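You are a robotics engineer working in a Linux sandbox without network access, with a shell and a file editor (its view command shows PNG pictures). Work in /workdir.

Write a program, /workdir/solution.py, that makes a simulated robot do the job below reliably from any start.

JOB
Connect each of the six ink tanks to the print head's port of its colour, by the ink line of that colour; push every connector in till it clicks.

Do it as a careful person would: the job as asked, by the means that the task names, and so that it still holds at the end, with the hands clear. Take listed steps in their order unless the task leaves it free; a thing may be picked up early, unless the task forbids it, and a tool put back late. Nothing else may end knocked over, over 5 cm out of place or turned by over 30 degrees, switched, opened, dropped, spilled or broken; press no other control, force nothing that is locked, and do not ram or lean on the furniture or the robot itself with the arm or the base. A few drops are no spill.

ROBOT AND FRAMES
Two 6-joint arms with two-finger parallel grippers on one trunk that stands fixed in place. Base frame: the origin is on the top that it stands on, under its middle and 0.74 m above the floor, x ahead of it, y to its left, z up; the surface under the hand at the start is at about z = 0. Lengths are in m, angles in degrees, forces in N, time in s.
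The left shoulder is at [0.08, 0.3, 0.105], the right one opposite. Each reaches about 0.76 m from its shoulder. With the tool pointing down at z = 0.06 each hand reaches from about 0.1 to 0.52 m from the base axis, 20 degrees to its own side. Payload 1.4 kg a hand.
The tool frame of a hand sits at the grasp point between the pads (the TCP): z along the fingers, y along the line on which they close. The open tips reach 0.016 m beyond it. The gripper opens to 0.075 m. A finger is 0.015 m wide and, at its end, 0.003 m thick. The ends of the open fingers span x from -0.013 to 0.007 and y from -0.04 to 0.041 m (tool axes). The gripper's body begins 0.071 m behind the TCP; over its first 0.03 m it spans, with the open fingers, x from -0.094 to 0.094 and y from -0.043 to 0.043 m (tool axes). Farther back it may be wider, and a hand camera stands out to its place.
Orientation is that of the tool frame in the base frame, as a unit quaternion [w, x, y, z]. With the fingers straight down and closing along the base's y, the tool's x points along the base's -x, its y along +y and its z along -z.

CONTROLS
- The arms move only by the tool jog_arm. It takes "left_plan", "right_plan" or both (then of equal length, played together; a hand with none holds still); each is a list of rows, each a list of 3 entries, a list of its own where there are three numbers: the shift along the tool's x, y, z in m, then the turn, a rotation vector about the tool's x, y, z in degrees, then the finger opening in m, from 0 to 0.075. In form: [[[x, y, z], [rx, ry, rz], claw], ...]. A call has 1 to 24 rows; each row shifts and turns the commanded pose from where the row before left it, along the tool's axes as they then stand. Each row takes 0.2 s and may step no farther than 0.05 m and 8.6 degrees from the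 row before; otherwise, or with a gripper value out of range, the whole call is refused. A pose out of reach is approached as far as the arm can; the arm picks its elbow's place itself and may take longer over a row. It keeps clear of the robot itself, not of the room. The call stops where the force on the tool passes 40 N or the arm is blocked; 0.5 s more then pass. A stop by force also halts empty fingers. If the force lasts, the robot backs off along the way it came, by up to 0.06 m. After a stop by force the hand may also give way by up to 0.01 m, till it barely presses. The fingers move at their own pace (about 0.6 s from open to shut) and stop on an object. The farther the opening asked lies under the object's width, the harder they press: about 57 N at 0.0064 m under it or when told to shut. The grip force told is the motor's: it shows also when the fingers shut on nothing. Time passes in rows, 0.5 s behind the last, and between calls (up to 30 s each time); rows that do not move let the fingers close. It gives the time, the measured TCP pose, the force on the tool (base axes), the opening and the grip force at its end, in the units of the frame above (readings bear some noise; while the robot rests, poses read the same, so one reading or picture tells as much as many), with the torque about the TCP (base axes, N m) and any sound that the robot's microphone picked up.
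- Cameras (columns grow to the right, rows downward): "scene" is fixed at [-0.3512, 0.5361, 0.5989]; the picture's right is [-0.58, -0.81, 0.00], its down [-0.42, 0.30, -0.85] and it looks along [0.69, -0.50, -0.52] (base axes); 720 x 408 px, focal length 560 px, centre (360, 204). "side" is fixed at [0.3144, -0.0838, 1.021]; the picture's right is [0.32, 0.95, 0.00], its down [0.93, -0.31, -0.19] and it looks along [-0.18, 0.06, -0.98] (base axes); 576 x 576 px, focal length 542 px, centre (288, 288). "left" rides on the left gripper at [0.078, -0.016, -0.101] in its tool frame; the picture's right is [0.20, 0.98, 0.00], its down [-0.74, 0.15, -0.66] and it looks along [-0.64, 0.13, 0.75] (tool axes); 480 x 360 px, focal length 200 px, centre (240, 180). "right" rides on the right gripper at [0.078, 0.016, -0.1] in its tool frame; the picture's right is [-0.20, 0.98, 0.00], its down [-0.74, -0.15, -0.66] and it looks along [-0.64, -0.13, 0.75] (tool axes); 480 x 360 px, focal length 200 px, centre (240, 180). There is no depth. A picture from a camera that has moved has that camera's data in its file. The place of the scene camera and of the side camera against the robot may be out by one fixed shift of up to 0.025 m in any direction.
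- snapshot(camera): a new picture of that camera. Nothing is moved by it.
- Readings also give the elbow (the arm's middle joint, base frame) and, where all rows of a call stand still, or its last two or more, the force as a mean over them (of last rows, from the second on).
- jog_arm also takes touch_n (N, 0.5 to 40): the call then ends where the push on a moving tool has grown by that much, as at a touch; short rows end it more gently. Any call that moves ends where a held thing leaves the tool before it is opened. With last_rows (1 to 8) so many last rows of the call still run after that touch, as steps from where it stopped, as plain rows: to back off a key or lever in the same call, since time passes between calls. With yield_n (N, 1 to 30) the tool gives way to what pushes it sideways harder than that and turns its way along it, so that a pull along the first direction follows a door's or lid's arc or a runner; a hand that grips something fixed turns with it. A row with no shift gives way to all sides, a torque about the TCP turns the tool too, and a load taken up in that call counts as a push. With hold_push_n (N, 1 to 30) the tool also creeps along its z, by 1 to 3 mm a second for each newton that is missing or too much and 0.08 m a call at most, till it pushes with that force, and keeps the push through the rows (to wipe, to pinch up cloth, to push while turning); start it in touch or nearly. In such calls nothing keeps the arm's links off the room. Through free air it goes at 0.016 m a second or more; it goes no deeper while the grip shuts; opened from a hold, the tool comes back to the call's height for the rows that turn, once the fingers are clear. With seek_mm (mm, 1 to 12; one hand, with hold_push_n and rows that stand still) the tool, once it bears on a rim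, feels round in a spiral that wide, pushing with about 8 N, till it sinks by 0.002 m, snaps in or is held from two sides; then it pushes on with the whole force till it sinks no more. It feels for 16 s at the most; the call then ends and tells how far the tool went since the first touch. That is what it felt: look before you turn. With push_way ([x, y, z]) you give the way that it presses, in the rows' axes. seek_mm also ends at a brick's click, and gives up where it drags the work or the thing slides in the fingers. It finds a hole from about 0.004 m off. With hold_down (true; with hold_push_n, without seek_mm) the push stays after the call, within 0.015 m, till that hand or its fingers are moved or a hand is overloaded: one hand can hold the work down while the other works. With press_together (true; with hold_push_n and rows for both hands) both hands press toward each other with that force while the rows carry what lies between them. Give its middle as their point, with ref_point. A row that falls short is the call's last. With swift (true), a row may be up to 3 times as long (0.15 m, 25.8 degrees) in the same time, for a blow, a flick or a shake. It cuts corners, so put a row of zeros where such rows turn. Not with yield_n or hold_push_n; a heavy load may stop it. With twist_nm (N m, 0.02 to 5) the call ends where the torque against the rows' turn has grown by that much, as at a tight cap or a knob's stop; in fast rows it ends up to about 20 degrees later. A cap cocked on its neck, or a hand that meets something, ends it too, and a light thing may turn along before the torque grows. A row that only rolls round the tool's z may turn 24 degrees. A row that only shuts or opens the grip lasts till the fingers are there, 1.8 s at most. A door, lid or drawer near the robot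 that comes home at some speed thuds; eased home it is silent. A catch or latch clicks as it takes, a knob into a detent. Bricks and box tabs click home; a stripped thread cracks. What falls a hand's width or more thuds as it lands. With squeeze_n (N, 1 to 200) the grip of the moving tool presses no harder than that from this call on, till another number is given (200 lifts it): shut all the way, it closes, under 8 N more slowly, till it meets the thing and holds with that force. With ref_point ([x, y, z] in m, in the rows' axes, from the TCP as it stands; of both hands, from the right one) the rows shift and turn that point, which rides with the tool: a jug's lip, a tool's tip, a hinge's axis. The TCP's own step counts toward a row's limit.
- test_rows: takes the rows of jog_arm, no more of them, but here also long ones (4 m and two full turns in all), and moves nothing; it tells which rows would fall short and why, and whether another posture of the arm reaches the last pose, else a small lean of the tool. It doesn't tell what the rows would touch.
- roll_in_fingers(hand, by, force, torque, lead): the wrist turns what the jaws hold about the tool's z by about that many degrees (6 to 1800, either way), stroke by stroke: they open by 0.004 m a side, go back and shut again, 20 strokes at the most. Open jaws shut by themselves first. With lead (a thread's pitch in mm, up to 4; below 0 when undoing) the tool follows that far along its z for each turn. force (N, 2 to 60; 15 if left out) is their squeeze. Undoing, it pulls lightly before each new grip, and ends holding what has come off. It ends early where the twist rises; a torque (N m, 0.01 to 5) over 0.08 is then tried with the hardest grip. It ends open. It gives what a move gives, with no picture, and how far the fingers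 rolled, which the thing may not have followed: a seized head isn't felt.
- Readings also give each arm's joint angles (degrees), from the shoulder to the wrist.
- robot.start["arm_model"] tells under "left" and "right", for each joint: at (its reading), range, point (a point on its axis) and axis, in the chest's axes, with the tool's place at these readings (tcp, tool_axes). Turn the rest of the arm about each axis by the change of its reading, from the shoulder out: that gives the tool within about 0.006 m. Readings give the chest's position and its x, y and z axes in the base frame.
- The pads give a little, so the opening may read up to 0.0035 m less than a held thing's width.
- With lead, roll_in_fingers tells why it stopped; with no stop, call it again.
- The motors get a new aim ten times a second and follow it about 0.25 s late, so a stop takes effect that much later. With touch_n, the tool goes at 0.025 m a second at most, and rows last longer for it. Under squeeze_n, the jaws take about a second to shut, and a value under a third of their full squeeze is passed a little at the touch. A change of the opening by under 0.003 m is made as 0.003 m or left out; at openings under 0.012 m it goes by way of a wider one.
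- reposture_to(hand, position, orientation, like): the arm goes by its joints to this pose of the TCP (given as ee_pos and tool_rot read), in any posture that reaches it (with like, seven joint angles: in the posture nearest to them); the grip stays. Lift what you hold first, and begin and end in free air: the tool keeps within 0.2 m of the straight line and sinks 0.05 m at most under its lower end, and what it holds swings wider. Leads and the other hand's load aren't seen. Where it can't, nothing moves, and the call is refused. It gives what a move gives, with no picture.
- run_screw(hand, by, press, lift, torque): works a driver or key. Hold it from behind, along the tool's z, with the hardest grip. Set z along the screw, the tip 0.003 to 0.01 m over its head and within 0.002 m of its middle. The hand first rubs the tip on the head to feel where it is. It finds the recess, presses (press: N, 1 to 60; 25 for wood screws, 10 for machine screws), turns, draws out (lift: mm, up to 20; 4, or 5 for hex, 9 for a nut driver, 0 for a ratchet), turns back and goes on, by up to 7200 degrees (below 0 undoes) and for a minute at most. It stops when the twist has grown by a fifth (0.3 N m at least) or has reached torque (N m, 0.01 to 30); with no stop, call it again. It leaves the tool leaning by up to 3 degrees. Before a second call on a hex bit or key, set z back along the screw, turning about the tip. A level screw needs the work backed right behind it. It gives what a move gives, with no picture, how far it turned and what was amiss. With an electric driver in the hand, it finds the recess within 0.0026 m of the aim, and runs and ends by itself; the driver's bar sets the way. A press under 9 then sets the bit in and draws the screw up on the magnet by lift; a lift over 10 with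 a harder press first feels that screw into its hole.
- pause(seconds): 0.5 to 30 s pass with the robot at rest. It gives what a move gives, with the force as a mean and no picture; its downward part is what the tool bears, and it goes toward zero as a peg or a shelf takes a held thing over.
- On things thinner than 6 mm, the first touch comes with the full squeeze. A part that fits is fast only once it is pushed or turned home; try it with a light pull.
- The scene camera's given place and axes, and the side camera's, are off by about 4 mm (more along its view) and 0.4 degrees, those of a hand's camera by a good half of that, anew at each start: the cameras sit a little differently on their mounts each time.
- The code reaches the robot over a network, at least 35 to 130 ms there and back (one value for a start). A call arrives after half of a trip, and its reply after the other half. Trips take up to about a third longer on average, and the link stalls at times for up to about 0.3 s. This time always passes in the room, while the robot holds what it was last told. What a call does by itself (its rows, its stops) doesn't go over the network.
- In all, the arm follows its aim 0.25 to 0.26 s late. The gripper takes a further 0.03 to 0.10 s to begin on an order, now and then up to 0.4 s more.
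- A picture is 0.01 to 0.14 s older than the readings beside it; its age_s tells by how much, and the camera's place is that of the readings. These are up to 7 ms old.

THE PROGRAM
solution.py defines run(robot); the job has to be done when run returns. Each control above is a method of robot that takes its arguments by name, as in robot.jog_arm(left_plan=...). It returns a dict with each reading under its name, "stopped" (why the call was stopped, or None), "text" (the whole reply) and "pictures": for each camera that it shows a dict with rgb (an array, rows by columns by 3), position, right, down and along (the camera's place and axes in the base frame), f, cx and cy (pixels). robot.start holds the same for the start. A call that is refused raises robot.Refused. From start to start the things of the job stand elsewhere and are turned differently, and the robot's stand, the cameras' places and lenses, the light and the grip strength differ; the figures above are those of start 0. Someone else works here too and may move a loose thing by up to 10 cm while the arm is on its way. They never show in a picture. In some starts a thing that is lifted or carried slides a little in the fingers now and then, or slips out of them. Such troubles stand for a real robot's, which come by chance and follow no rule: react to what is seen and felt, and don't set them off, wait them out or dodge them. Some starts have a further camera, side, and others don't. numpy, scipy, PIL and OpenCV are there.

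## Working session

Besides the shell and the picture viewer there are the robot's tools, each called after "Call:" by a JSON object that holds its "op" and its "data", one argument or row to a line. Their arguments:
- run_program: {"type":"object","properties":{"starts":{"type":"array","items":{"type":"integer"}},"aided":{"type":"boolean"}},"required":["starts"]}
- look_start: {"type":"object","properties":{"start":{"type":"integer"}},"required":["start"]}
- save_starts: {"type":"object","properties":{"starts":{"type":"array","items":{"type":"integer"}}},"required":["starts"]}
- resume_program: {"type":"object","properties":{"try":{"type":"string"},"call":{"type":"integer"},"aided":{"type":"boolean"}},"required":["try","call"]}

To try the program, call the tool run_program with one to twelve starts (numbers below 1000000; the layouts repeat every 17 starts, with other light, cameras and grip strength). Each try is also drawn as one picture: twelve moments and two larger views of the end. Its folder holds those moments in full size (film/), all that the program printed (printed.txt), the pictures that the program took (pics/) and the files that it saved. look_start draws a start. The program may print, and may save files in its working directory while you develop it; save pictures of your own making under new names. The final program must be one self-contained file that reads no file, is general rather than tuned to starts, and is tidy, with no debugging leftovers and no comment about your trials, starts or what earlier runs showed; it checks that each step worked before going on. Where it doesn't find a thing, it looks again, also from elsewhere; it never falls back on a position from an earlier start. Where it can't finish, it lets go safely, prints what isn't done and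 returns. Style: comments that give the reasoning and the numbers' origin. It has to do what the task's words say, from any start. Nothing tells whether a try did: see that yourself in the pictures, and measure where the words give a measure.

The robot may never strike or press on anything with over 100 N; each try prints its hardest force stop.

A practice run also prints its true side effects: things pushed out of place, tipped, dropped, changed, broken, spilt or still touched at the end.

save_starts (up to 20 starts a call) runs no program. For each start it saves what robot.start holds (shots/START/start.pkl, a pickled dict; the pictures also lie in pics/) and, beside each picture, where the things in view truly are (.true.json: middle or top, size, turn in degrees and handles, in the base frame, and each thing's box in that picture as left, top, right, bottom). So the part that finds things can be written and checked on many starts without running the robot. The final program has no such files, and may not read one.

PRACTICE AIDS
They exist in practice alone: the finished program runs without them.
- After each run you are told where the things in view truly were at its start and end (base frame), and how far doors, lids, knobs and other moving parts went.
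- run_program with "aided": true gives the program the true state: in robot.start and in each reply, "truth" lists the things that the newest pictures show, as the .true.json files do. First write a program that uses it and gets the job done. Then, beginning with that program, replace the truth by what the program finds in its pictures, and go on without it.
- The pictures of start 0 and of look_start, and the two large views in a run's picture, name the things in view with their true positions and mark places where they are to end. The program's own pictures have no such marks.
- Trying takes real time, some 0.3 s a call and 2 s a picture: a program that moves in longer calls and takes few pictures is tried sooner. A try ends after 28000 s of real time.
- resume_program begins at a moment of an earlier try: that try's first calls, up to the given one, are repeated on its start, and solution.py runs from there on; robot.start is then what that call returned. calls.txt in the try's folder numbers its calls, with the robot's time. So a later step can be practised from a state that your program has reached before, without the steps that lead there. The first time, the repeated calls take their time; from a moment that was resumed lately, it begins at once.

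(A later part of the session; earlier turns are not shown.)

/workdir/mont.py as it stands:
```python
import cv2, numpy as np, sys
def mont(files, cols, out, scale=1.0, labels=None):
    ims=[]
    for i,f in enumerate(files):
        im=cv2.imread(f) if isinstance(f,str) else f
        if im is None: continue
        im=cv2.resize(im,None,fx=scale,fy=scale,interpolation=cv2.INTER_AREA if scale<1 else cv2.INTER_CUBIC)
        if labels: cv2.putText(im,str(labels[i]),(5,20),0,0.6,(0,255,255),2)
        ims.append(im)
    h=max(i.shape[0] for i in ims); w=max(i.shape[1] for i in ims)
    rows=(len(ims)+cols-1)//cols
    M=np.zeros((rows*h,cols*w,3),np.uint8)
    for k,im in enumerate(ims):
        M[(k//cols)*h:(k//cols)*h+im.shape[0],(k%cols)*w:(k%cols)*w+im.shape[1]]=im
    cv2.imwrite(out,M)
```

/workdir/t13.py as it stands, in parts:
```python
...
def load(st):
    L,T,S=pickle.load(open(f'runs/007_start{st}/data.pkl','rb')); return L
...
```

```bash
cd /workdir && cat src/65_plug.py && cat src/70_job.py
```

```text
# --------------------------------------------------------------------------- plugging in

# How far a joint's servo gives way per N m, measured by pushing. The wrist is so soft that a
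# plain push of 20 N would tip the hand by over 15 degrees and wedge the connector.
SERVO_GIVE = np.radians([0.19, 0.19, 0.19, 5.3, 5.3, 5.3])
MOST_LEAD = 0.096  # the robot stops as blocked where the command leads the tool by 0.1 m
PUSHES = (11, 14, 17, 19, 22, 25, 28)  # N; push fits take up to about 25 N, and a call stops at 40 N
TWISTS = np.radians([0, 6, 6, 0, -6, -6, 0])  # a twist to and fro frees a connector that friction holds cocked


class Plugging:
    """Brings the connector in a hand into its port."""

    def __init__(self, cell, grasp, box, slot, middle, axis):
        self.cell, self.grasp, self.hand, self.box, self.slot = cell, grasp, grasp.hand, box, slot
        self.middle, self.axis = middle, axis  # of the connector, in tool axes
        self.bias = np.zeros(3)                # what the last picture adds to the arm's model
        self.command = read_pose(cell.reply, self.hand.name)  # what the servos aim at, while in touch
        self.torques = np.zeros(6)             # what they bear for the push
        self.arrived = self.clicked = False

    def frame(self):
        """Rows: into the port, to the left, up."""
        inward = self.cell.rig.inward(self.box)
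        return np.array([inward, np.cross(UP, inward), UP])

    def tip(self):
        return self.middle + TIP * self.axis

    def pose(self, place):
        """The tool pose that holds the connector level, its tip at this place in the port's frame."""
        frame = self.frame()
        tilt = np.clip(np.arctan2(self.axis[2], -self.axis[0]), np.radians(41), np.radians(50))
        rot = tool_rot(heading_of(frame[0]), tilt)
        return self.cell.rig.port(self.box, self.slot) + place @ frame - self.bias - rot @ self.tip(), rot

    def place(self):
        """Where the tip is in the port's frame; a push bends the arm by more than its motors read."""
        pos, rot = self.hand.chain.pose(self.hand.q() - self.hand.arm.errors[1] * self.torques)
        return self.frame() @ (pos + rot @ self.tip() + self.bias - self.cell.rig.port(self.box, self.slot))

    def look(self, pitch):
        """Measure the connector in the fingers and the ports beyond; False if it isn't there."""
        if not self.grasp.holds():
            log('   lost it', self.hand.reading('width'))  #dev
            return False
        rig, shot = self.cell.rig, self.hand.look()
        measure_rings(rig, shot)
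        if len(shot.rings) > 2:
            rig.shots.append(shot)
            rig.solve(1)
        self.middle, self.axis, contrast = fit_held(shot, self.middle, self.axis, pitch)
        pos, rot = self.hand.pose()
        self.bias = shot.from_tool(self.tip()) - pos - rot @ self.tip()
        keep(shot, 'held', held=(self.middle, self.axis), port=(self.box, self.slot)); log('   held', (self.middle * 1e3).round(1), 'tilt %.1f c %.2f' % (np.degrees(np.arctan2(self.axis[2], -self.axis[0])), contrast), 'rings', len(shot.rings), 'bias', (self.bias * 1e3).round(1), 'place', (self.place() * 1e3).round(1), 'w', self.hand.reading('width'))  #dev
        return contrast > 0.25

    def aim(self, place, push, twist):
        """The command and the joint torques with which the tip, resting at this place, pushes straight in.

        The wrist's servo is aimed as far ahead as it will give way. What would take more lead
        than that comes from the stiff joints alone, as a push that also bears down.
        """
        chain, arm = self.hand.chain, self.hand.arm
        pos, rot = self.pose(place)
        tip, rot = pos + rot @ self.tip(), turn(twist * self.frame()[0]) @ rot
        pos = tip - rot @ self.tip()
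        q = chain.joints(pos, rot)
        ahead, _, upward = self.frame() @ chain.jacobian(q, tip)[:3]
        give = SERVO_GIVE + arm.errors[1]
        beyond = max(push - MOST_LEAD / np.linalg.norm(chain.jacobian(q, pos)[:3] @ (give * ahead)), 0)
        torques = push * ahead - beyond * ahead[3] / upward[3] * upward
        return chain.pose(arm.read_joints(q) + give * torques), torques

    def press(self, place, push=0.0, twisting=False, step=0.012):
        """Push at this place with this force, or pull; False after a stop."""
        hand = self.hand
        commands, torques = zip(*[self.aim(place, push, twist) for twist in (TWISTS if twisting else [0.0])])
        stopped = hand.jog(hand.rows([self.command, *commands], step))
        self.clicked |= place[0] > 0 and push >= 0 and "snap" in self.cell.reply.get("heard", "")
        self.command, self.torques = commands[-1], torques[-1]
        if stopped:
            self.command, self.torques = read_pose(self.cell.reply, hand.name), np.zeros(6)
        log('   press', (np.array(place) * 1e3).round(1), '%.1f' % push, '->', (self.place() * 1e3).round(1), 'yt', np.degrees(yaw_tilt(hand.pose()[1])).round(1), 'F', hand.reading('ft_force'), self.cell.reply.get('heard', ''))  #dev
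        return not stopped

    def line_up(self, offset):
        """Close in on the port in short steps, so that the joints' friction keeps its sign."""
        for gap in (0.010, 0.008, 0.006, 0.005):
            self.hand.line(*self.pose(offset - [gap, 0, 0]))
            if gap < 0.009 and np.abs(self.place() - offset)[1:].max() < 0.0007:
                break
        log('   lined', (self.place() * 1e3).round(1))  #dev
        self.command = read_pose(self.cell.reply, self.hand.name)

    def bear(self, pushes):
        """Push with these forces in turn till it clicks, then ease off so that the hand won't spring.

        Returns False where the hand runs off because nothing holds the tip.
        """
        place = self.place() + [0, 0, 0.0008]  # the tip rests on the bottom of its hole, which has this much play
        steady, was_clicked = True, self.clicked
        for push in pushes:
            if self.clicked != was_clicked or not (self.grasp.holds() and self.press(place + [0.0015, 0, 0], push, push > 5)):
                break
            now = self.place()
            steady = now[0] < SPIGOT + 0.014 and np.abs(now - place)[1:].max() < 0.012
            if not steady:
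                log('   runaway', now)  #dev
                break
            place[0] = min(now[0], SPIGOT + 0.006)
        self.press(place)
        return steady

    def enter(self, offset):
        """Slide the tip into the hole; False on a miss, where the box's front keeps it from getting deeper."""
        self.press(offset + [0.009, 0, 0], step=0.003)
        if self.place()[0] < 0.0045:
            self.bear((4, 6, 8))
        log('   entered', (self.place() * 1e3).round(1))  #dev
        return self.clicked or self.place()[0] > 0.004

    def correct_pitch(self):
        """Pictures tell well where the collar is, but less well the pitch; the hole now tells the tip's height."""
        up, collar = np.cross(self.axis, [0, 1, 0]), self.middle - COLLAR_MIDDLE * self.axis
        rise = -0.7 * np.clip(self.place()[2] + 0.0012, -0.004, 0.004)  # in the hole it sinks by about 0.0012 m
        self.axis = unit(self.axis + up * rise / (TIP + COLLAR_MIDDLE))
        self.middle = collar + COLLAR_MIDDLE * self.axis

    def push_home(self):
        """Push harder and harder. Easing off lets a cocked connector right itself, so a second push may do it."""
        if not self.clicked and self.bear((4, 8) + PUSHES) and not self.clicked:
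            self.bear(PUSHES)
        if self.clicked:
            self.bear((8, 14))  # it clicks up to 0.002 m before its stop

    def draw_back(self):
        """Take the tip out again, with a light pull and a twist where it sticks; False if it stays in."""
        for pull in (0.0, 3.0, 6.0):
            place = self.place()
            self.press(place - [0.006, 0, 0], -pull, pull > 0)
            if self.place()[0] < place[0] - 0.003:
                break
        else:
            self.press(place)
            return False
        self.press(np.array([-0.016, 0.0, 0.0]), step=0.004)
        return True

    def run(self, allowed):
        """True once the connector sits in its port, clicked or not; else the hand ends in front of it."""
        hand = self.hand
        over = np.array([-0.035, 0.0, 0.035])
        self.arrived = hand.travel(*self.pose(over), allowed)
        if not (self.arrived and self.look(0.05)):
            return False
        pushes = 0
        for offset in np.array([[0, 0, 0.5], [0, 0, 0.5], [0, 0, 4], [0, 0, -3]]) / 1000:
            # Coming down close to the front leaves hoses that cross there under the connector.
            ways = [hand.chain.joints(*self.pose(offset + [-0.015, 0, rise])) for rise in (0.025, 0.0)]
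            if pushes == 2 or hand.follow(ways) or not self.look(0.035):
                break
            self.line_up(offset)
            if self.enter(offset):
                pushes += 1
                self.correct_pitch()
                self.push_home()
            if self.clicked or not self.draw_back():
                return True
        hand.line(*self.pose(over))
        return False
# --------------------------------------------------------------------------- the job

MOST_GAP = 0.003  # a connector that hasn't clicked stands out by 0.004 m or more
MOST_MOVES = 16  # for one line; it needs two, and one more for each end that is laid down anew
# Where the left hand looks from at first (the right one mirrored): x, y, z, yaw, tilt. The
# ports are seen from many sides, which is what tells the joints' errors apart.
FIRST_VIEWS = [(0.26, 0.36, 0.16, 0, 8), (0.28, 0.34, 0.10, -55, 35), (0.30, 0.20, 0.08, 0, 42), (0.30, 0.0, 0.10, 0, 42),
               (0.27, 0.08, 0.10, 55, 30), (0.26, 0.10, 0.16, 0, 8), (0.18, 0.10, 0.14, 0, 0), (0.18, 0.36, 0.14, 0, 8)]
# The hand's tilt and how far it stands before a spot, so that the spot shows above the fingertips.
TABLE_STANCES = ((8, 0.04), (8, 0.085), (-12, -0.02), (-12, -0.07))
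PORT_STANCES = ((25, 0.085), (35, 0.12))


class Job:
    def __init__(self, robot):
        self.cell = Cell(robot)
        self.rig, self.hands = self.cell.rig, self.cell.hands
        self.table = Table(self.rig)
        self.moves = dict.fromkeys(COLOURS, 0)
        self.hints = {colour: [] for colour in COLOURS}  # where a line's free ends should be by now
        self.searched = set()                            # lines sought in vain since their last move
        self.history = {colour: [] for colour in COLOURS}
        self.silent = set()                              # ends that went in without a click
        self.home = set()                                # ends that the last check saw fully in

    # ---- looking

    def survey(self):
        """Find the ports and the lines; where that fails, look again from a little to either side."""
        for hand in self.hands.values():
            # The hands start close over the boxes: first straight back and up.
            hand.opening = 0.0
            hand.line(np.array([0.25, hand.pose()[0][1], 0.17]), tool_rot(0.0, np.radians(10)))
        shots = []
        for shift in ([0, 0, 0], [-0.02, -0.07, 0.02], [-0.02, 0.07, 0.02]):
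            for hand in self.hands.values():
                for x, y, z, yaw, tilt in FIRST_VIEWS:
                    if hand.travel(np.add([x, hand.side * y, z], shift), tool_rot(hand.side * np.radians(yaw), np.radians(tilt))):
                        shots.append(hand.look())
                own = [shot for shot in shots if shot.arm is hand.arm]
                if len(own) > 3:
                    hand.arm.measure_fingertip(own)
            if find_boxes(self.rig, shots):
                # Steep pictures place things best, so they have the last word.
                for shot in sorted(shots, key=lambda shot: -shot.rot[2, 2]):
                    self.table.note(shot)
                return True
        return False

    def look_at(self, spot, yaws=(0, 45, -45, 90, -90), stances=TABLE_STANCES):
        """A picture of a spot, from the first of these sides that a hand can reach; None if from none."""
        hands = sorted(self.hands.values(), key=lambda hand: abs(hand.chain.base[1] - spot[1]) - 0.25 * hand.at_work())
        for yaw in np.radians(yaws):
            for hand in hands:
                for tilt, ahead in stances:
                    pos, rot = np.r_[spot[:2], 0.16] - ahead * level(yaw), tool_rot(yaw, np.radians(tilt))
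                    if hand.can_stand(pos, rot, hand.opening):
                        hand.opening = 0.0
                        if hand.travel(pos, rot):
                            return self.table.note(hand.look())
        return None

    def locate(self, colour):
        """Look where a line's free ends should be, from three sides, and then all over its reach."""
        table, anchor = self.table, self.table.anchor(colour)
        centre = np.r_[0.3, self.rig.boxes[:, 1].mean(), 0.0]
        grid = [np.array([x, y, 0.0]) for x in (self.rig.boxes[:, 0].min() - 0.09, 0.22, 0.12) for y in np.arange(-0.6, 0.61, 0.2)]
        grid = [spot for spot in grid if np.linalg.norm(spot - (centre if anchor is None else anchor)) < 0.55]
        grid.sort(key=lambda spot: min(np.linalg.norm(spot - hint) for hint in self.hints[colour] or [centre]))
        sides = ((0, 45, -45, 90, -90), (60, 30, 90), (-60, -30, -90))
        for spot, yaws in [(hint, yaws) for yaws in sides for hint in self.hints[colour]] + [(spot, sides[0]) for spot in grid]:
            if table.known(colour):
                return
            if all(np.linalg.norm(seen.middle - spot) > 0.08 for seen in table.ends(colour)):
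                self.look_at(spot, yaws)
        if not table.known(colour):
            log(' NOT FOUND', colour)  #dev
            self.searched.add(colour)

    # ---- handling

    def sight(self, seen, grasp):
        """Bring the hand over a connector and measure it afresh from there; None if that fails."""
        hand, table = grasp.hand, self.table
        for _ in range(3):
            pos, rot = grasp.pose(seen.middle, seen.heading)
            if not hand.travel(pos + HOVER * UP, rot):
                return None
            view = table.note(hand.look())
            fresh = [new for new in table.ends(seen.colour) if new.shot is view.shot and np.linalg.norm(new.middle - seen.middle) < 0.15]
            # A hose may hide much of it from here, but it is enough to see that it still lies there.
            new = fresh[0] if fresh else fit_lying(view, seen.colour, seen.middle, seen.heading)
            moved = np.linalg.norm(new.middle - seen.middle)
            log('   sight', bool(fresh), new.middle[:2], '%.0f' % np.degrees(new.heading), new.fit.round(2), 'moved %.1f' % (moved * 1e3)); tag('hover', used=(new.colour, new.middle, new.heading), prior=(seen.middle, seen.heading))  #dev
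            if not fresh and (new.fit[0] < 0.52 or moved > 0.015):
                table.forget(seen.colour, seen.middle)
< truncated lines 268-294 >
...d.grip(0.026)
        hand.towing = False
        pos, rot = hand.pose()
        hand.line(pos + away, rot)

    def close_on(self, grasp, middle, heading):
        """Take hold of something below the hand; True if the opening shows that it worked.

        The fingers come down shut and open only just over the thing. So they part any hoses
        that hang over it, and can't get one between them.
        """
        hand = grasp.hand
        pos, rot = grasp.pose(middle, heading)
        top = pos + (grasp.top + 0.002 - grasp.height) * UP
        hand.settle(top + 0.025 * UP, rot, tries=2)
        top[2] += self.lower(hand, top, rot) + 0.005  # fingers that open in touch with it would roll it away
        hand.settle(top, rot, tries=2)
        hand.grip(grasp.opening)
        reached = self.lower(hand, pos, rot) < 0.007  # the last millimetres are made up below
        for rise in (0.0, 0.002) if reached else ():  # a little higher, the fingers miss a hose that lies alongside
            if rise:
                hand.grip(grasp.opening)
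            hand.settle(pos + rise * UP, rot, 0.0008 if rise else 0.0025, 2 if rise else 1)
            hand.grip(0.0)
            log('   grip', hand.reading('width'))  #dev
            if grasp.holds():
                hand.towing = True
                return True
            if hand.reading("width") < grasp.widths[0]:
                break
        keep(hand.look(), 'failed')  #dev
        self.let_go(hand, HOVER * UP)
        return False

    @staticmethod
    def lift(hand, way):
        """Lift a connector backward and nose down, which sheds the hoses that lie over its tip."""
        pos, rot = hand.pose()
        for back, dip in ((0.04, 30), (0.04, 15), (0.04, 0), (0.02, 15), (0.02, 0), (0.0, 0)):
            places = pos + np.outer([0.02, 0.045, 0.07, 0.07], UP) - np.outer([0.15, 0.7, 1, 1], back * way)
            rots = np.array([turn(np.radians(dip) * share * np.cross(UP, way)) @ rot for share in (0, 1, 1, 0)])
            if hand.can_stand(places, rots, 0.015, 0.0005, floor=False).all():
                break
        return not hand.follow(hand.chain.joints(places, rots))

    def take(self, seen, grasp):
        """Take hold of a connector. Returns its middle and axis in tool axes, or None."""
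        hand = grasp.hand
        hand.opening = 0.0
        seen = self.sight(seen, grasp)
        if seen is None:
            return None
        self.table.forget(seen.colour, seen.middle)
        if not self.close_on(grasp, seen.middle, seen.heading):
            return None
        # Shut fingers have centred the connector and turned it into line with them.
        pos, rot = hand.pose()
        way = level(yaw_tilt(rot)[0] + grasp.shut().twist)
        middle = rot.T @ (seen.middle + grasp.along * (level(seen.heading) - way) - pos)
        return middle * [1, 0, 1], unit(rot.T @ way * [1, 0, 1])

    def put_down(self, held, landing=None, allowed=None):
        """Lay what the hand holds at a landing, or else just below, a safe way from the boxes; True in the first case."""
        hand = held.hand
        if hand.reading("width") < 0.0003:  # it has slipped out
            hand.towing = False
            return False
        pos, rot = held.pose(*landing) if landing else hand.pose()
        landed = bool(landing) and hand.travel(pos + HOVER * UP, rot, allowed)
        if not landed:
            pos, rot = hand.pose()
            pos[0] -= np.clip(0.08 - self.rig.before_fronts(pos), 0, max(pos[2] - 0.02, 0))
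            hand.line(pos, rot)
            pos[2] = held.pose(pos, 0.0)[0][2]
        hand.line(pos + min(hand.pose()[0][2] - pos[2], 0.025) * UP, rot)
        self.lower(hand, pos + 0.001 * UP, rot)
        self.let_go(hand, HOVER * UP)
        return landed

    def carry(self, end, grasp, landing):
        """Take a free end to its landing or, without one, into its port; True if it got there."""
        hand, table, colour = grasp.hand, self.table, end.colour
        others = [seen.middle for seen in table.ends(colour) if seen is not end.seen]
        self.hints[colour] = [end.seen.middle] + others
        held = self.take(end.seen, grasp)
        if held is None:
            return False
        table.forget(colour)
        grasp, (middle, axis) = grasp.shut(), held
        lifted = self.lift(hand, hand.pose()[1] @ axis) and grasp.holds()
        keep(hand.look(), 'lifted', held=(middle, axis), colour=colour)  #dev

        def span(pos, rot):
            return np.linalg.norm(pos + rot @ (middle - COLLAR_END * axis) - end.anchor, axis=-1)

        def allowed(pos, rot):
            return end.anchor is None or span(pos, rot).max() < max(HOSE_REACH + 0.015, span(*hand.pose()) + 0.003)

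        plugging = Plugging(self.cell, grasp, end.box, table.slot(end.box, colour), middle, axis)
        if lifted and landing is None and plugging.run(allowed):
            table.plugged.add((end.box, colour))
            if not plugging.clicked:
                self.silent.add((end.box, colour))
            log(' PLUGGED', colour, end.box, 't', self.cell.reply['time_s'])  #dev
            self.let_go(hand, -0.055 * hand.pose()[1][:, 2])
            done, here = True, table.seat(end.box, colour, -COLLAR_END)
            self.hints[colour] = []
        else:
            spare = None
            if plugging.arrived:  # it was brought to the port in vain
                at = hand.pose()[0], yaw_tilt(hand.pose()[1])[0]
                spare = end.best_landing(grasp, *at, end.landings(*at))
                log('   spare', spare)  #dev
            done = self.put_down(grasp, spare[1:] if spare else lifted and landing, allowed) and landing is not None
            here = hand.pose()[0] * [1, 1, 0]
            self.hints[colour] = [here]
        # The other end is dragged along where the hose doesn't reach it any more.
        self.hints[colour] += [here + (other - here) * min((HOSE_LENGTH + COLLAR_END) / np.linalg.norm(other - here), 1) for other in others]
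        return done

    def pull_by_hose(self, colour, lost):
        """Drag an end that can't be seen or taken where it lies into the open; True if it moved."""
        table = self.table
        others = [seen.middle for seen in table.ends(colour) if seen.middle is not lost]
        if lost is not None:
            self.look_at(lost)
        plan = hose_pull(self.cell, table, colour, lost)
        log(' pull', colour, lost, plan and (plan[0].hand.name, np.degrees([plan[0].twist, plan[0].tilt]).round(), plan[1], round(np.degrees(plan[2])), plan[3]))  #dev
        if plan is None:
            return False
        grasp, point, heading, shift = plan
        hand = grasp.hand
        hand.opening = 0.0
        pos, rot = grasp.pose(point, heading)
        if not hand.travel(pos + HOVER * UP, rot):
            return False
        # From here the camera looks along the hose, so that its height makes no error across it.
        table.note(hand.look())
        points, _ = table.hose_spots(colour)
        if not len(points) or np.linalg.norm(points - point, axis=1).min() > 0.03:
            return False
        point = points[np.argmin(np.linalg.norm(points - point, axis=1))]
        if not (grasp.possible(point, heading, 0.0005) and self.close_on(grasp, point, heading)):
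            return False
        pos, rot = grasp.pose(point, heading)
        caught = hand.follow(hand.chain.joints(pos + [0.03 * UP, 0.03 * UP + shift, 0.006 * UP + shift], rot))
        self.let_go(hand, HOVER * UP)
        table.forget(colour)
        self.hints[colour] = [(point if lost is None else lost) + shift] + others
        return not caught

    # ---- checking

    def seat_gap(self, box, colour, view):
        """How far a connector stands out of its port, or None if it isn't there; any doubt gets a second look."""
        home, inward, found = self.table.seat(box, colour), self.rig.inward(box), []
        for yaws in (None, (30, -30), (-30, 0)):
            view = self.look_at(home, yaws, PORT_STANCES) if yaws else view
            if view is not None:
                gap, fit = fit_seated(view, colour, home, inward)
                log('   seat', box, colour, '%.1f %.2f' % (gap * 1e3, fit)); tag('final')  #dev
                found += [gap] if fit > 0.6 else []
                if found and found[-1] < MOST_GAP:
                    break
        return min(found, default=None)

    def push_again(self, box, colour, gap):
        """Take hold of a connector that sits loosely in its port, and push it home."""
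        slot, inward = self.table.slot(box, colour), self.rig.inward(box)
        middle = self.table.seat(box, colour, -gap)
        for hand in hands_for(self.cell, box, slot)[:1]:
            grasp = Grasp(hand)
            pos, rot = grasp.pose(middle - 0.002 * inward, heading_of(inward))
            pos += (PORT_Z - LYING_Z) * UP
            hand.opening = 0.028
            if hand.travel(pos - 0.055 * rot[:, 2], rot):
                hand.line(pos, rot, 0.005, touch_n=8)
                hand.grip(0.0)
                pos, rot = hand.pose()
                plugging = Plugging(self.cell, grasp, box, slot, rot.T @ (middle - pos), rot.T @ inward)
                plugging.push_home()
                log(' again', colour, box, gap, plugging.clicked, hand.reading('width'))  #dev
                self.let_go(hand, -0.055 * rot[:, 2])

    def check(self):
        """Look at every plugged end, and mend what isn't home; True if all was well."""
        self.home, well = set(), True
        for box in (0, 1):
            for first in (0, 3):
                ends = [(box, colour) for colour in self.rig.colours[box][first:first + 3] if (box, colour) in self.table.plugged]
                view = ends and self.look_at(self.rig.port(box, first + 1), (0, 30, -30), PORT_STANCES)
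                for end, gap in [(end, self.seat_gap(*end, view)) for end in ends]:
                    if gap is None:
                        log(' check: out', end)  #dev
                        self.table.plugged.remove(end)
                        self.hints[end[1]] = [self.table.seat(*end, -0.05) * [1, 1, 0]]
                    elif gap >= MOST_GAP or end in self.silent:
                        self.push_again(*end, max(gap, 0))
                    else:
                        self.home.add(end)
                    well &= end in self.home
                    self.silent.discard(end)
        return well

    # ---- deciding

    def choose(self, colours):
        """The end to deal with next and its move, or None.

        What an end itself costs has to be paid sooner or later, so it counts little. It counts
        more to get connectors out of the way before plugged hoses come to lie over them.
        """
        ends = [End(self.cell, self.table, seen, box, self.history[colour]) for colour in colours if self.table.known(colour)
                for seen, box in zip(self.table.ends(colour), self.table.open_boxes(colour))]
        if not ends:
            return None
        ranks = order_costs(self.table, ends)
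        ranks += [end.tangle(end.seen.middle, end.seen.heading) + end.setbacks(end.seen.middle) for end in ends]
        best, least = None, np.inf
        for i in np.argsort(ranks):
            if ranks[i] < least:
                cost, *move = ends[i].best_move()
                if ranks[i] + 0.35 * cost < least:
                    best, least = (ends[i], *move), ranks[i] + 0.35 * cost
                    note = 'rank %.1f cost %.1f' % (ranks[i], cost)  #dev
        if best: log(' choose', best[0].colour, best[0].box, best[1], note, best[0].seen.middle[:2], '%.0f' % np.degrees(best[0].seen.heading), best[2] and (best[2].hand.name[0], np.degrees([best[2].twist, best[2].tilt]).round()), best[3] and (best[3][0][:2], round(np.degrees(best[3][1]))), 'tg %.1f' % best[0].tangle(best[0].seen.middle, best[0].seen.heading), 't', round(self.cell.reply['time_s']), '#', len(SHOTS))  #dev
        return best

    def step(self):
        """Make the least troublesome move; False once none is left."""
        colours = [colour for colour in COLOURS if self.table.open_boxes(colour) and self.moves[colour] < MOST_MOVES]
        if not colours:
            return False
        for colour in colours:
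            if colour not in self.searched:
                self.locate(colour)
        choice = self.choose(colours)
        if choice is None:
            colour = colours[0]
            self.pull_by_hose(colour, None)
        else:
            end, kind, grasp, landing = choice
            colour = end.colour
            done = self.carry(end, grasp, landing) if grasp else self.pull_by_hose(colour, end.seen.middle)
            self.history[colour].append((end.seen.middle, kind, grasp, not done))
        self.moves[colour] += 1
        self.searched.discard(colour)
        return True

    def work(self):
        """One round of plugging and checking; True if another one would bring nothing."""
        if self.rig.tanks is None and not self.survey():
            return True
        log('boxes', self.rig.boxes.ravel(), len(self.table.loose), 'loose', self.rig.tanks, *[(a.errors[2, :3] * 1e3).round(1) if a.fingertip is not None else None for a in self.rig.arms.values()])  #dev
        while self.step():
            pass
        return self.check()

    def release(self):
        """After an interruption: let go of what a hand holds, in its port or on the table."""
        for hand in self.hands.values():
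            if hand.towing:
                pos, rot = hand.pose()
                if self.rig.before_fronts(pos) < 0.03:
                    self.let_go(hand, -0.055 * rot[:, 2])
                else:
                    self.put_down(Grasp(hand, 0.0, yaw_tilt(rot)[1]))
                self.table.loose.clear()

    def leave(self):
        """Take the hands clear, and tell what isn't done."""
        for hand in self.hands.values():
            if hand.at_work() and not hand.go(*hand.rest):
                pos, rot = hand.pose()
                hand.line(pos + [-0.05, 0, 0.05], rot, touch_n=10)
        if self.rig.tanks is None:
            print("Not done: the ports were not found, so no line is connected.")
            return
        missing = [f"{colour} at the {'tank' if box == self.rig.tanks else 'print head'}"
                   for colour in COLOURS for box in (0, 1) if (box, colour) not in self.home]
        print("Not done: " + ", ".join(missing) + "." if missing else "All twelve connectors are home.")


def run(robot):
    job = Job(robot)
    for _ in range(4):
        try:
            if job.work():
                break
        except Exception as error:  # whatever it was, no hand may be left holding a line
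            print("Interrupted:", repr(error))
            import traceback; log(traceback.format_exc())  #dev
            job.release()
    job.leave()
    log('end t', job.cell.reply['time_s']); save_shots(job.cell)  #dev
```

```bash
cd /workdir && sed -n 86,125p src/70_job.py; ls runs | tail -15; grep -n "" runs/019_start159/dev.txt | awk '/SNAG/{f=1} f&&n<45{print substr($0,1,330); n++}'
```

```text
            pos, rot = grasp.pose(seen.middle, seen.heading)
            if not hand.travel(pos + HOVER * UP, rot):
                return None
            view = table.note(hand.look())
            fresh = [new for new in table.ends(seen.colour) if new.shot is view.shot and np.linalg.norm(new.middle - seen.middle) < 0.15]
            # A hose may hide much of it from here, but it is enough to see that it still lies there.
            new = fresh[0] if fresh else fit_lying(view, seen.colour, seen.middle, seen.heading)
            moved = np.linalg.norm(new.middle - seen.middle)
            log('   sight', bool(fresh), new.middle[:2], '%.0f' % np.degrees(new.heading), new.fit.round(2), 'moved %.1f' % (moved * 1e3)); tag('hover', used=(new.colour, new.middle, new.heading), prior=(seen.middle, seen.heading))  #dev
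            if not fresh and (new.fit[0] < 0.52 or moved > 0.015):
                table.forget(seen.colour, seen.middle)
                return None
            if not grasp.possible(new.middle, new.heading, 0.0005):
                log('   not possible')  #dev
                return None
            if moved < 0.015:
                # Lengthwise this flat view is no better than the last one, so the two are averaged.
                way = level(new.heading)
                new.middle = new.middle + np.clip((seen.middle - new.middle) @ way / 2, -0.003, 0.003) * way
                return new
            seen = new
        return None

    @staticmethod
    def lower(hand, pos, rot):
        """Gently down to a pose close below, or till the hand touches; returns the height that is left."""
        stopped = hand.line(pos, rot, 0.005, touch_n=8)
        if stopped and hand.pose()[0][2] - pos[2] > 0.01:  # in a stretched arm, friction that sets in may pass for a touch
            stopped = hand.line(pos, rot, 0.005, touch_n=8)
        if not stopped:
            hand.settle(pos, rot, 0.002, 1)
        log('   down', ((hand.pose()[0] - pos) * 1e3).round(1), (hand.cell.reply['stopped'] or '')[:70])  #dev
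        return hand.pose()[0][2] - pos[2]

    @staticmethod
    def let_go(hand, away):
        """Open the fingers, not so wide as to meet the neighbours, and leave by this shift."""
        hand.grip(0.026)
        hand.towing = False
        pos, rot = hand.pose()
018_start146
018_start147
018_start148
018_start149
018_start152
019_start153
019_start154
019_start156
019_start158
019_start159
019_start161
019_start164
019_start165
019_start167
019_start168
116:   SNAG [3, 2, 4, 3] [2.3, 0.6, 0.6]
117: choose green 1 plug rank 4.3 cost 0.0 [ 0.2274 -0.3197] -71 ('r', array([ 0., 43.])) None tg 0.0 t 471 # 47
118:   sight True [ 0.2285 -0.3223] -70 [0.88 0.66] moved 2.7
119:   down [ 0.5 -0.1 -0. ] 
120:   down [-1.5 -0.2  0.9] 
121:   grip 0.0139
122:   lag 3
123: DROP [ 0.2488 -0.263   0.0981] 0.0 ['tow', 'follow', 'go', 'travel']
124:   SNAG [2, 2] [0.1, 0.4, -1.0]
125:   go failed right [ 0.3731 -0.2779  0.0875] [ 1. 43.] 
126: choose orange 1 plug rank 5.8 cost 2.6 [ 0.3037 -0.1321] -69 ('r', array([16., 43.])) None tg 1.0 t 503 # 51
127:   sight True [ 0.3035 -0.1372] -68 [0.92 0.59] moved 5.1
128:   down [ 0.5 -0.1  0.7] 
129:   down [ 0.4 -0.5  1.6] 
130:   grip 0.0139
131:   lag 13
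132:   SNAG [11, 14, 15, 15, 16, 16, 17, 18, 19] [2.3, 0.8, 1.8]
133:   go failed right [ 0.3756 -0.3238  0.0888] [ 1. 43.] 
134:   down [-3.1 -1.4  3.9] stopped in row 6 (right hand): the force on the tool changed by as muc
135:   go failed right [ 0.2537 -0.1119  0.16  ] [0. 8.] 
136:   STOP stopped in row 3 (right hand): the force on the tool passed its limit at 53 N (the readings are from after the stop); th {'stops so far': '1, the hardest at 53 N'}
137:   go failed right [ 0.2087 -0.1119  0.16  ] [0. 8.] 
138:   STOP stopped in row 2 (right hand): the force on the tool passed its limit at 40 N (the readings are from after the stop); th {'stops so far': '2, the hardest at 53 N'}
139: choose magenta 0 plug rank 5.1 cost 1.6 [0.3526 0.2773] 99 ('l', array([-16.,  43.])) None tg 1.0 t 553 # 55
140:   STOP stopped in row 14 (right hand): the force on the tool passed its limit at 53 N (the readings are from after the stop); t {'stops so far': '3, the hardest at 53 N'}
141:   go failed right [ 0.2  -0.5   0.18] [-45.  10.] 
142: choose green 1 plug rank 5.1 cost 4.0 [ 0.2506 -0.2991] -60 ('r', array([ 0., 43.])) None tg 0.0 t 557 # 55
143:   go failed right [ 0.2436 -0.287   0.0795] [-60.  43.] 
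144: choose orange 0 plug rank 7.3 cost 1.0 [0.3101 0.199 ] 92 ('r', array([ 0., 43.])) None tg 0.0 t 563 # 55
145:   STOP stopped in row 24 (right hand): the force on the tool passed its limit at 43 N (the readings are from after the stop); t {'stops so far': '4, the hardest at 53 N'}
146:   go failed right [0.3107 0.185  0.0795] [-268.   43.] 
147: choose green 1 move rank 6.1 cost 5.6 [ 0.2506 -0.2991] -60 ('r', array([0., 0.])) (array([ 0.32  , -0.3591]), -60) tg 0.0 t 569 # 55
148:   go failed right [ 0.2481 -0.2948  0.079 ] [-60.   0.] 
149: choose magenta 0 plug rank 6.1 cost 5.6 [0.3526 0.2773] 99 ('l', array([-16.,  43.])) None tg 1.0 t 574 # 55
150:   STOP stopped in row 7 (right hand): the force on the tool passed its limit at 55 N (the readings are from after the stop); th {'stops so far': '5, the hardest at 55 N'}
151:   go failed right [ 0.2  -0.5   0.18] [-45.  10.] 
152: choose cyan 0 plug rank 7.3 cost 2.4 [0.2468 0.2484] 83 ('l', array([-24.,  43.])) None tg 0.0 t 577 # 55
153:   STOP stopped in row 4 (right hand): the force on the tool passed its limit at 50 N (the readings are from after the stop); th {'stops so far': '6, the hardest at 55 N'}
154:   go failed right [ 0.2  -0.5   0.18] [-45.  10.] 
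155: choose orange 1 plug rank 6.6 cost 5.0 [ 0.3196 -0.1328] 0 ('r', array([ 0., 43.])) None tg 0.6 t 579 # 55
156:   sight True [ 0.2903 -0.1958] -37 [0.96 0.72] moved 69.4
157:   sight True [ 0.2904 -0.1964] -37 [0.95 0.7 ] moved 0.6
158:   down [1.4 0.2 0.2] 
159:   down [-1.3  0.3 -0.5] 
160:   grip 0.0141
```

```bash
cd /workdir && cat sh.py; ls runs/019_start159 | head -30; python3 sh.py 1 0 019_start159:51,52,53,54,55,56; grep -n "" runs/019_start159/calls.txt | awk -F'[ :]' '{print}' | grep -E " (5[1-8][0-9])\.[0-9]" | cut -c1-220 | head -70
```

```text
# usage: sh.py scale crop(0/1) run:idx,idx run:idx ...
import sys,pickle,cv2
from mont import *
sc=float(sys.argv[1]); crop=int(sys.argv[2]); ims=[];labs=[]
for a in sys.argv[3:]:
    r,idx=a.split(':'); L=pickle.load(open('runs/'+r+'/shots.pkl','rb'))['shots']
    for i in eval('['+idx+']'):
        if i<len(L): ims.append((L[i]['rgb'][70:220,150:350] if crop else L[i]['rgb'][:270])[...,::-1].copy()); labs.append(f"{r[-3:]} {i} {L[i]['tag']}")
mont(ims,int(1700//(ims[0].shape[1]*sc)),'viz/a.png',sc,labs)
calls.txt
dev.txt
film
film.png
pics
printed.txt
shots.pkl
solution.py
346:346 511.2 s jog_arm
347:347 512.8 s jog_arm
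348:348 513.6 s jog_arm
349:349 514.4 s jog_arm
350:350 515.4 s jog_arm
351:351 516.8 s jog_arm
352:352 517.8 s jog_arm
353:353 518.8 s jog_arm
354:354 519.8 s jog_arm
355:355 520.8 s jog_arm
356:356 521.7 s jog_arm
357:357 521.8 s snapshot
358:358 523.1 s jog_arm
359:359 524.2 s jog_arm
360:360 525.5 s jog_arm
361:361 526.7 s jog_arm
362:362 528.0 s jog_arm
363:363 529.0 s jog_arm
364:364 530.0 s jog_arm
365:365 531.0 s jog_arm
366:366 532.0 s jog_arm
367:367 532.1 s snapshot
368:368 537.3 s jog_arm
369:369 538.1 s jog_arm
370:370 539.1 s jog_arm
371:371 541.1 s jog_arm
372:372 542.1 s jog_arm
373:373 543.1 s jog_arm
374:374 547.5 s jog_arm
375:375 548.5 s jog_arm
376:376 551.5 s jog_arm
377:377 552.9 s jog_arm
378:378 552.9 s snapshot
379:379 557.0 s jog_arm
380:380 562.8 s jog_arm
381:381 569.2 s jog_arm
382:382 573.9 s jog_arm
383:383 576.6 s jog_arm
384:384 579.2 s jog_arm
385:385 585.9 s jog_arm
386:386 586.7 s jog_arm
387:387 586.8 s snapshot
```

View /workdir/viz/a.png

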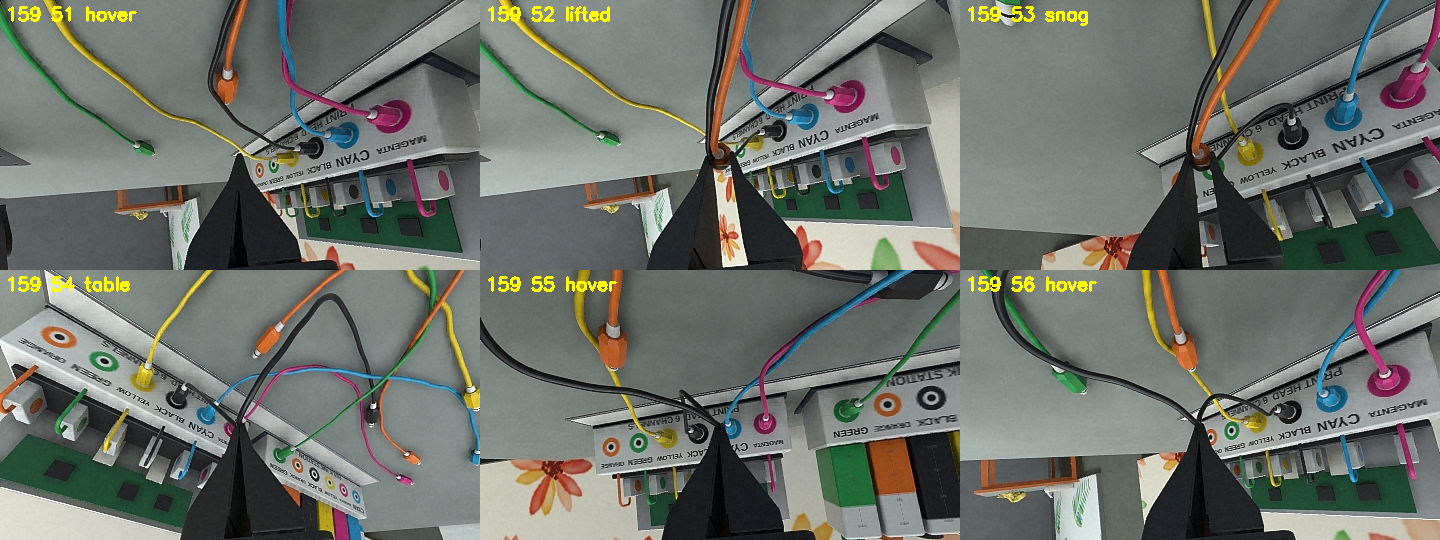

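```bash
cd /workdir && python3 - <<'E'
import pickle
L=pickle.load(open('runs/019_start159/shots.pkl','rb'))['shots']
print(L[0].keys())
for i in range(48,60): print(i,L[i]['tag'],{k:v for k,v in L[i].items() if k in('opening','width','name','hand')})
import glob,collections
for d in sorted(glob.glob('runs/01[6-9]_start*')):
    try: L=pickle.load(open(d+'/shots.pkl','rb'))['shots']
    except Exception as e: continue
    k='opening' if 'opening' in L[0] else 'width'
    w=[(i,s['tag'],s[k]) for i,s in enumerate(L) if s['tag'] in('hover','table','final') and s[k]>0.00001]
    print(d,w)
E
cat src/60_plan.py | sed -n 1,80p; cat drops.py
```

```text
dict_keys(['truth', 'tag', 'hand', 'rgb', 'f', 'centre', 'q', 'opening', 'pos', 'rot', 'tool_pos', 'tool_rot', 'found'])
48 lifted {'hand': 'right', 'opening': 0.0139}
49 snag {'hand': 'right', 'opening': 0.0}
50 table {'hand': 'right', 'opening': 0.0}
51 hover {'hand': 'right', 'opening': 0.0}
52 lifted {'hand': 'right', 'opening': 0.0139}
53 snag {'hand': 'right', 'opening': 0.0139}
54 table {'hand': 'right', 'opening': 0.0008}
55 hover {'hand': 'right', 'opening': 0.0}
56 hover {'hand': 'right', 'opening': 0.0}
57 lifted {'hand': 'right', 'opening': 0.0139}
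58 snag {'hand': 'right', 'opening': 0.0}
59 table {'hand': 'right', 'opening': 0.0}
runs/016_start102 []
runs/016_start104 []
runs/016_start106 []
runs/016_start107 []
runs/016_start109 []
runs/016_start110 []
runs/016_start111 []
runs/016_start112 []
runs/016_start113 []
runs/016_start115 []
runs/016_start117 []
runs/016_start118 []
runs/017_start120 []
runs/017_start121 []
runs/017_start122 []
runs/017_start124 []
runs/017_start125 []
runs/017_start127 []
runs/017_start128 []
runs/017_start129 []
runs/017_start130 []
runs/017_start131 []
runs/017_start133 []
runs/017_start134 []
runs/018_start136 []
runs/018_start137 []
runs/018_start138 []
runs/018_start140 []
runs/018_start141 []
runs/018_start143 []
runs/018_start145 []
runs/018_start146 []
runs/018_start147 []
runs/018_start148 []
runs/018_start149 []
runs/018_start152 []
runs/019_start153 []
runs/019_start154 []
runs/019_start156 []
runs/019_start158 []
runs/019_start159 [(54, 'table', 0.0008)]
runs/019_start161 []
runs/019_start164 []
runs/019_start165 []
runs/019_start167 []
runs/019_start168 []
# --------------------------------------------------------------------------- choosing moves

# At a port the fingers must lean forward by 42 degrees or more, or their wings meet the tanks;
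# past 50 degrees the camera meets the table at the pick-up.
PLUG_TILT = np.radians(43)
HOVER = 0.06         # height over a grasp from which it is looked at and begun
HOSE_LENGTH = 0.455  # from collar to collar; measured in pictures
HOSE_REACH = 0.43    # the rest is kept as slack

# For each thing to grasp: its height, the fingertips' height over the table, the pads' place along
# it, and what the opening may read when shut (the pads give by a millimetre).
# A connector is 0.015 m across its flats and 0.0162 m across its corners; a wider reading means
# that a hose is caught beside it. To plug it in, it is taken by its rear, so that the fingertips
# stop short of the box.
THINGS = {"rear": (0.015, 0.003, -0.008, (0.0125, 0.0157)), "middle": (0.015, 0.003, -0.002, (0.0125, 0.0157)),
          "hose": (0.008, -0.0005, 0.0, (0.0003, 0.006))}


class Grasp:
    """One way to take hold of something that lies on the table: the hand's turn against it, and its tilt."""

    def __init__(self, hand, twist=0.0, tilt=PLUG_TILT, thing="rear"):
        self.hand, self.twist, self.tilt, self.thing = hand, twist, tilt, thing
        self.top, self.height, self.along, self.widths = THINGS[thing]
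        self.opening = 0.023 + 0.02 * abs(np.sin(twist))

    def shut(self):
        """Shut fingers have turned the thing into line with them."""
        return Grasp(self.hand, np.pi * round(self.twist / np.pi), self.tilt, self.thing)

    def holds(self):
        return self.widths[0] < self.hand.reading("width") < self.widths[1]

    def pose(self, middle, heading):
        """The tool pose for things that lie at these middles and headings.

        The fingers' ends lie 0.016 m beyond the TCP and span -0.013 to 0.007 m in its x; that
        gives their lowest corner, and the middle of what they cover lies 0.003 to 0.006 m
        ahead of the TCP.
        """
        heading = np.asarray(heading)
        below = 0.016 * np.cos(self.tilt) + max(0.007 * np.sin(self.tilt), -0.013 * np.sin(self.tilt))
        pos = middle + self.along * level(heading) - (0.003 + 0.003 * self.tilt / PLUG_TILT) * level(heading + self.twist)
        rot = tool_rot(heading + self.twist, self.tilt)
        return pos * [1, 1, 0] + (self.height + below) * UP, rot

    def yaw(self, middle, heading):
        """The hand's heading, counted on past half a turn as its joints have to."""
        outward = heading_of(middle - self.hand.chain.base)
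        return outward + wrap(heading + self.twist - outward)

    def possible(self, middle, heading, gap=0.004):
        pos, rot = self.pose(middle, heading)
        return (self.hand.can_stand(pos, rot, self.opening, gap, floor=False)
                & self.hand.can_stand(pos + HOVER * UP, rot, self.opening, gap))

    def crowding(self, middle, heading, obstacles):
        """A cost for coming close to other connectors."""
        centres, radii = self.hand.balls(self.hand.chain.joints(*self.pose(middle, heading)), self.opening)
        apart = np.linalg.norm(centres[..., :-10, None, :] - obstacles, axis=-1).min(-1)
        return 3 * ramp((apart - radii[:-10]).min(-1) - LYING_Z, 0.004, -0.006)


def hands_for(cell, box, slot):
    """The hands that can plug at this port, the nearer one first."""
    port, inward = cell.rig.port(box, slot), cell.rig.inward(box)
    places = port + np.outer([-0.026, -0.07], inward) + np.outer([0.011, 0.045], UP)
    rot = tool_rot(heading_of(inward), PLUG_TILT)
    able = [hand for hand in cell.hands.values() if hand.chain.slack(hand.chain.joints(places, rot)).min() > np.radians(6)]
    return sorted(able, key=lambda hand: abs(hand.chain.base[1] - port[1]))


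def patch(middle, heading, alongs, asides):
    """A grid of points round things that lie at these middles and headings."""
    alongs, asides = (np.ravel(values)[:, None] for values in np.meshgrid(alongs, asides))
    heading = np.asarray(heading)[..., None]
    return middle[..., None, :] + alongs * level(heading) + asides * level(heading + np.pi / 2)


class End:
# dev only: let go of the connector in mid-carry now and then, to try the recovery
_jog = Hand.jog
_state = {"rng": None, "drops": 0}
def _dropping_jog(self, rows, **options):
    import inspect
    stopped = _jog(self, rows, **options)
    if _state["rng"] is None:
        _state["rng"] = np.random.default_rng(int(self.cell.robot.start["pictures"]["left"]["rgb"].sum()))
    callers = [f.function for f in inspect.stack(0)[1:8]]
    if (self.towing and not stopped and _state["drops"] < 4 and self.reading("width") > 0.01
            and ("tow" in callers or "line_up" in callers) and _state["rng"].random() < 0.02):
        _state["drops"] += 1
        for opening in (0.03, 0.03, 0.03, 0.0):
            _jog(self, [[[0, 0, 0], [0, 0, 0], opening]])
        log(' DROP', self.pose()[0], self.reading("width"), callers[:4])
        return "the held thing left the tool"
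    return stopped
Hand.jog = _dropping_jog
```

```bash
cd /workdir && grep -n "" runs/019_start156/dev.txt | awk '/choose orange 0/{f=1} f&&n<75{print substr($0,1,230); n++}'
```

```text
44: choose orange 0 plug rank 2.6 cost 0.8 [0.2896 0.2847] 88 ('l', array([-8., 43.])) None tg 0.0 t 212 # 26
45:   sight True [0.2764 0.2733] 92 [0.94 0.67] moved 17.4
46:   not possible
47: choose magenta 0 plug rank 4.1 cost 1.6 [0.3494 0.2817] 91 ('l', array([-16.,  43.])) None tg 0.0 t 225 # 27
48:   sight True [0.3498 0.2827] 92 [0.9  0.69] moved 1.1
49:   down [-0.5  0.6 -0.5] 
50:   down [ 0.2  0.5 -0. ] 
51:   grip 0.0139
52:   lag 2
53:   lag 2
54:   held [-2.8 -0.1 16.9] tilt 44.1 c 0.56 rings 6 bias [ 0.3 -0.7  0.4] place [-34.1   0.7  34.1] w 0.0137
55:   lag 2
56:   held [-2.8  0.  16.9] tilt 44.7 c 0.63 rings 5 bias [ 0.1 -0.4 -0.3] place [-14.2  -0.2   1.9] w 0.0137
57:   lined [-7.2 -0.5 -0.1]
58:   press [9.  0.  0.5] 0.0 -> [ 5.8  0.1 -2.1] yt [ 1.7 43.8] F [-7.6, 1.4, 1.8] 
59:   entered [ 5.8  0.1 -2.1]
60:   press [ 7.3  0.1 -0.7] 4.0 -> [ 5.9  0.3 -1.4] yt [ 1.8 43.6] F [-7.7, 0.6, 2.8] 
61:   press [ 7.4  0.1 -0.7] 8.0 -> [ 7.6  0.5 -0.7] yt [ 2.3 44.5] F [-11.4, 2.7, -4.2] 
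62:   press [ 9.1  0.1 -0.7] 11.0 -> [ 9.6  0.9 -0.3] yt [ 2.4 44.6] F [-13.7, 2.5, -5.0] 
63:   press [11.1  0.1 -0.7] 14.0 -> [12.7  0.8  0.4] yt [ 2.3 45.1] F [-18.6, 3.3, -8.1] snap
64:   press [12.7  0.1 -0.7] 0.0 -> [11.5 -0.2 -0.6] yt [ 1.6 43.7] F [-5.3, 1.3, 0.6] 
65:   press [13.  -0.2  0.2] 8.0 -> [12.3  0.7  0. ] yt [ 1.9 44.3] F [-15.0, 2.6, -2.1] 
66:   press [13.8 -0.2  0.2] 14.0 -> [12.6  1.1  0.2] yt [ 2.3 44.3] F [-21.3, 2.5, -3.5] 
67:   press [12.6 -0.2  0.2] 0.0 -> [11.6 -0.5 -0. ] yt [ 1.9 43.7] F [-1.4, -1.0, 3.1] 
68: PLUGGED magenta 0 t 271.9
69: choose black 1 plug rank 4.8 cost 0.8 [ 0.3561 -0.3369] -88 ('r', array([ 8., 43.])) None tg 0.0 t 283 # 32
70:   sight True [ 0.356  -0.3374] -88 [0.92 0.67] moved 0.6
71:   down [-0.3 -0.5  0.5] 
72:   down [-0.1 -0.7 -0.6] 
73:   grip 0.0139
74:   lag 2
75:   lag 3
76:   held [-0.1 -0.  16.2] tilt 44.5 c 0.64 rings 7 bias [ 0.5 -0.6  0.2] place [-35.   -3.2  33.7] w 0.0137
77:   lag 2
78:   held [ 0.1  0.1 15.8] tilt 44.5 c 0.64 rings 6 bias [0.1 0.1 0.4] place [-16.1   2.1   2.2] w 0.0137
79:   lined [-4.1 -0.7  1.6]
80:   press [9.  0.  0.5] 0.0 -> [ 6.8 -0.2  0.4] yt [ 1.3 44.6] F [-6.3, -3.1, 2.4] 
81:   entered [ 6.8 -0.2  0.4]
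82:   press [ 8.2 -0.2  0.1] 4.0 -> [ 8.4 -0.2 -0.4] yt [ 1.1 46. ] F [-4.7, -1.4, 0.8] 
83:   press [ 9.9 -0.2  0.1] 8.0 -> [11.9 -0.6 -0.3] yt [ 1.  46.3] F [-5.9, 3.4, -0.4] 
84:   press [13.4 -0.2  0.1] 11.0 -> [14.6 -0.8  0.2] yt [ 1.  46.5] F [-7.9, 3.0, 0.7] snap
85:   press [14.6 -0.2  0.1] 0.0 -> [14.2 -0.3 -0.4] yt [ 1.6 45.6] F [-2.2, 0.7, 2.7] 
86:   press [15.7 -0.3  0.4] 8.0 -> [14.4 -0.8 -0.2] yt [ 1.4 46. ] F [-7.1, 4.4, 0.7] 
87:   press [15.9 -0.3  0.4] 14.0 -> [14.8 -1.3 -0.5] yt [ 0.9 46. ] F [-15.4, 3.7, 3.3] 
88:   press [14.8 -0.3  0.4] 0.0 -> [13.8  1.2 -0.2] yt [ 1.8 45.5] F [-0.5, -1.0, -0.6] 
89: PLUGGED black 1 t 335.3
90: choose magenta 1 plug rank 2.1 cost 0.8 [ 0.3616 -0.1874] -79 ('r', array([ 8., 43.])) None tg 1.0 t 376 # 42
91:   sight False [ 0.3607 -0.1906] -79 [0.86 0.2 ] moved 3.4
92:   down [ 0.3 -0.5  1.5] 
93:   down [-1.  -0.  -0.6] 
94:   grip 0.0148
95:   lag 2
96:   lag 3
97:   held [-2.1 -0.5 15.5] tilt 43.4 c 0.58 rings 9 bias [-0.1 -1.1 -0.7] place [-37.8  -4.2  35.7] w 0.0148
98:   lag 4
99:   held [-1.3 -0.2 15.3] tilt 45.4 c 0.56 rings 8 bias [-0.8  0.5 -0.2] place [-16.2   3.8   3.1] w 0.0148
100: DROP [ 0.3838 -0.0406  0.0493] 0.0 ['follow', 'line', 'line_up', 'run']
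101:   lined [-5.9  0.6  0.8]
102:   press [9.  0.  0.5] 0.0 -> [ 9.4 -2.2  1.7] yt [ 0.8 45.9] F [-3.1, -3.2, -0.4] 
103:   entered [ 9.4 -2.2  1.7]
104:   press [ 9.4 -2.2  0.5] 0.0 -> [ 8.6 -3.6 -1.3] yt [ 0.9 47.7] F [2.4, 2.5, -0.1] 
105:   press [ 8.6 -3.6 -0.5] 0.0 -> [ 8.5 -4.9 -1.6] yt [ 0.8 47.7] F [2.4, 2.3, -0.3] 
106:   press [ 2.5 -4.9 -1.6] -0.0 -> [ 2.3 -5.9 -3.9] yt [ 1.2 47.5] F [3.3, 2.1, 0.1] 
107:   press [-16.   0.   0.] 0.0 -> [-14.4   0.6  -0.2] yt [ 1.2 48. ] F [2.5, 1.7, -0.4] 
108:   lag 2
109:   lost it 0.0
110:   spare (np.float64(0.8733033423533683), array([ 0.28  , -0.1305,  0.0075]), np.float64(0.0))
111: choose black 0 plug rank 5.1 cost 0.0 [0.3616 0.2509] 59 ('l', array([ 0., 43.])) None tg 0.6 t 434 # 48
112:   sight True [0.3591 0.2455] 61 [0.91 0.61] moved 5.9
113:   down [ 4.7 -0.   1.8] 
114:   down [0.3 1.5 0.5] 
115:   grip 0.0139
116:   lag 6
117:   lag 2
118:   held [ 1.2  0.3 16. ] tilt 41.5 c 0.57 rings 7 bias [-1.1  0.1 -0.3] place [-37.    2.   35.9] w 0.0137
```

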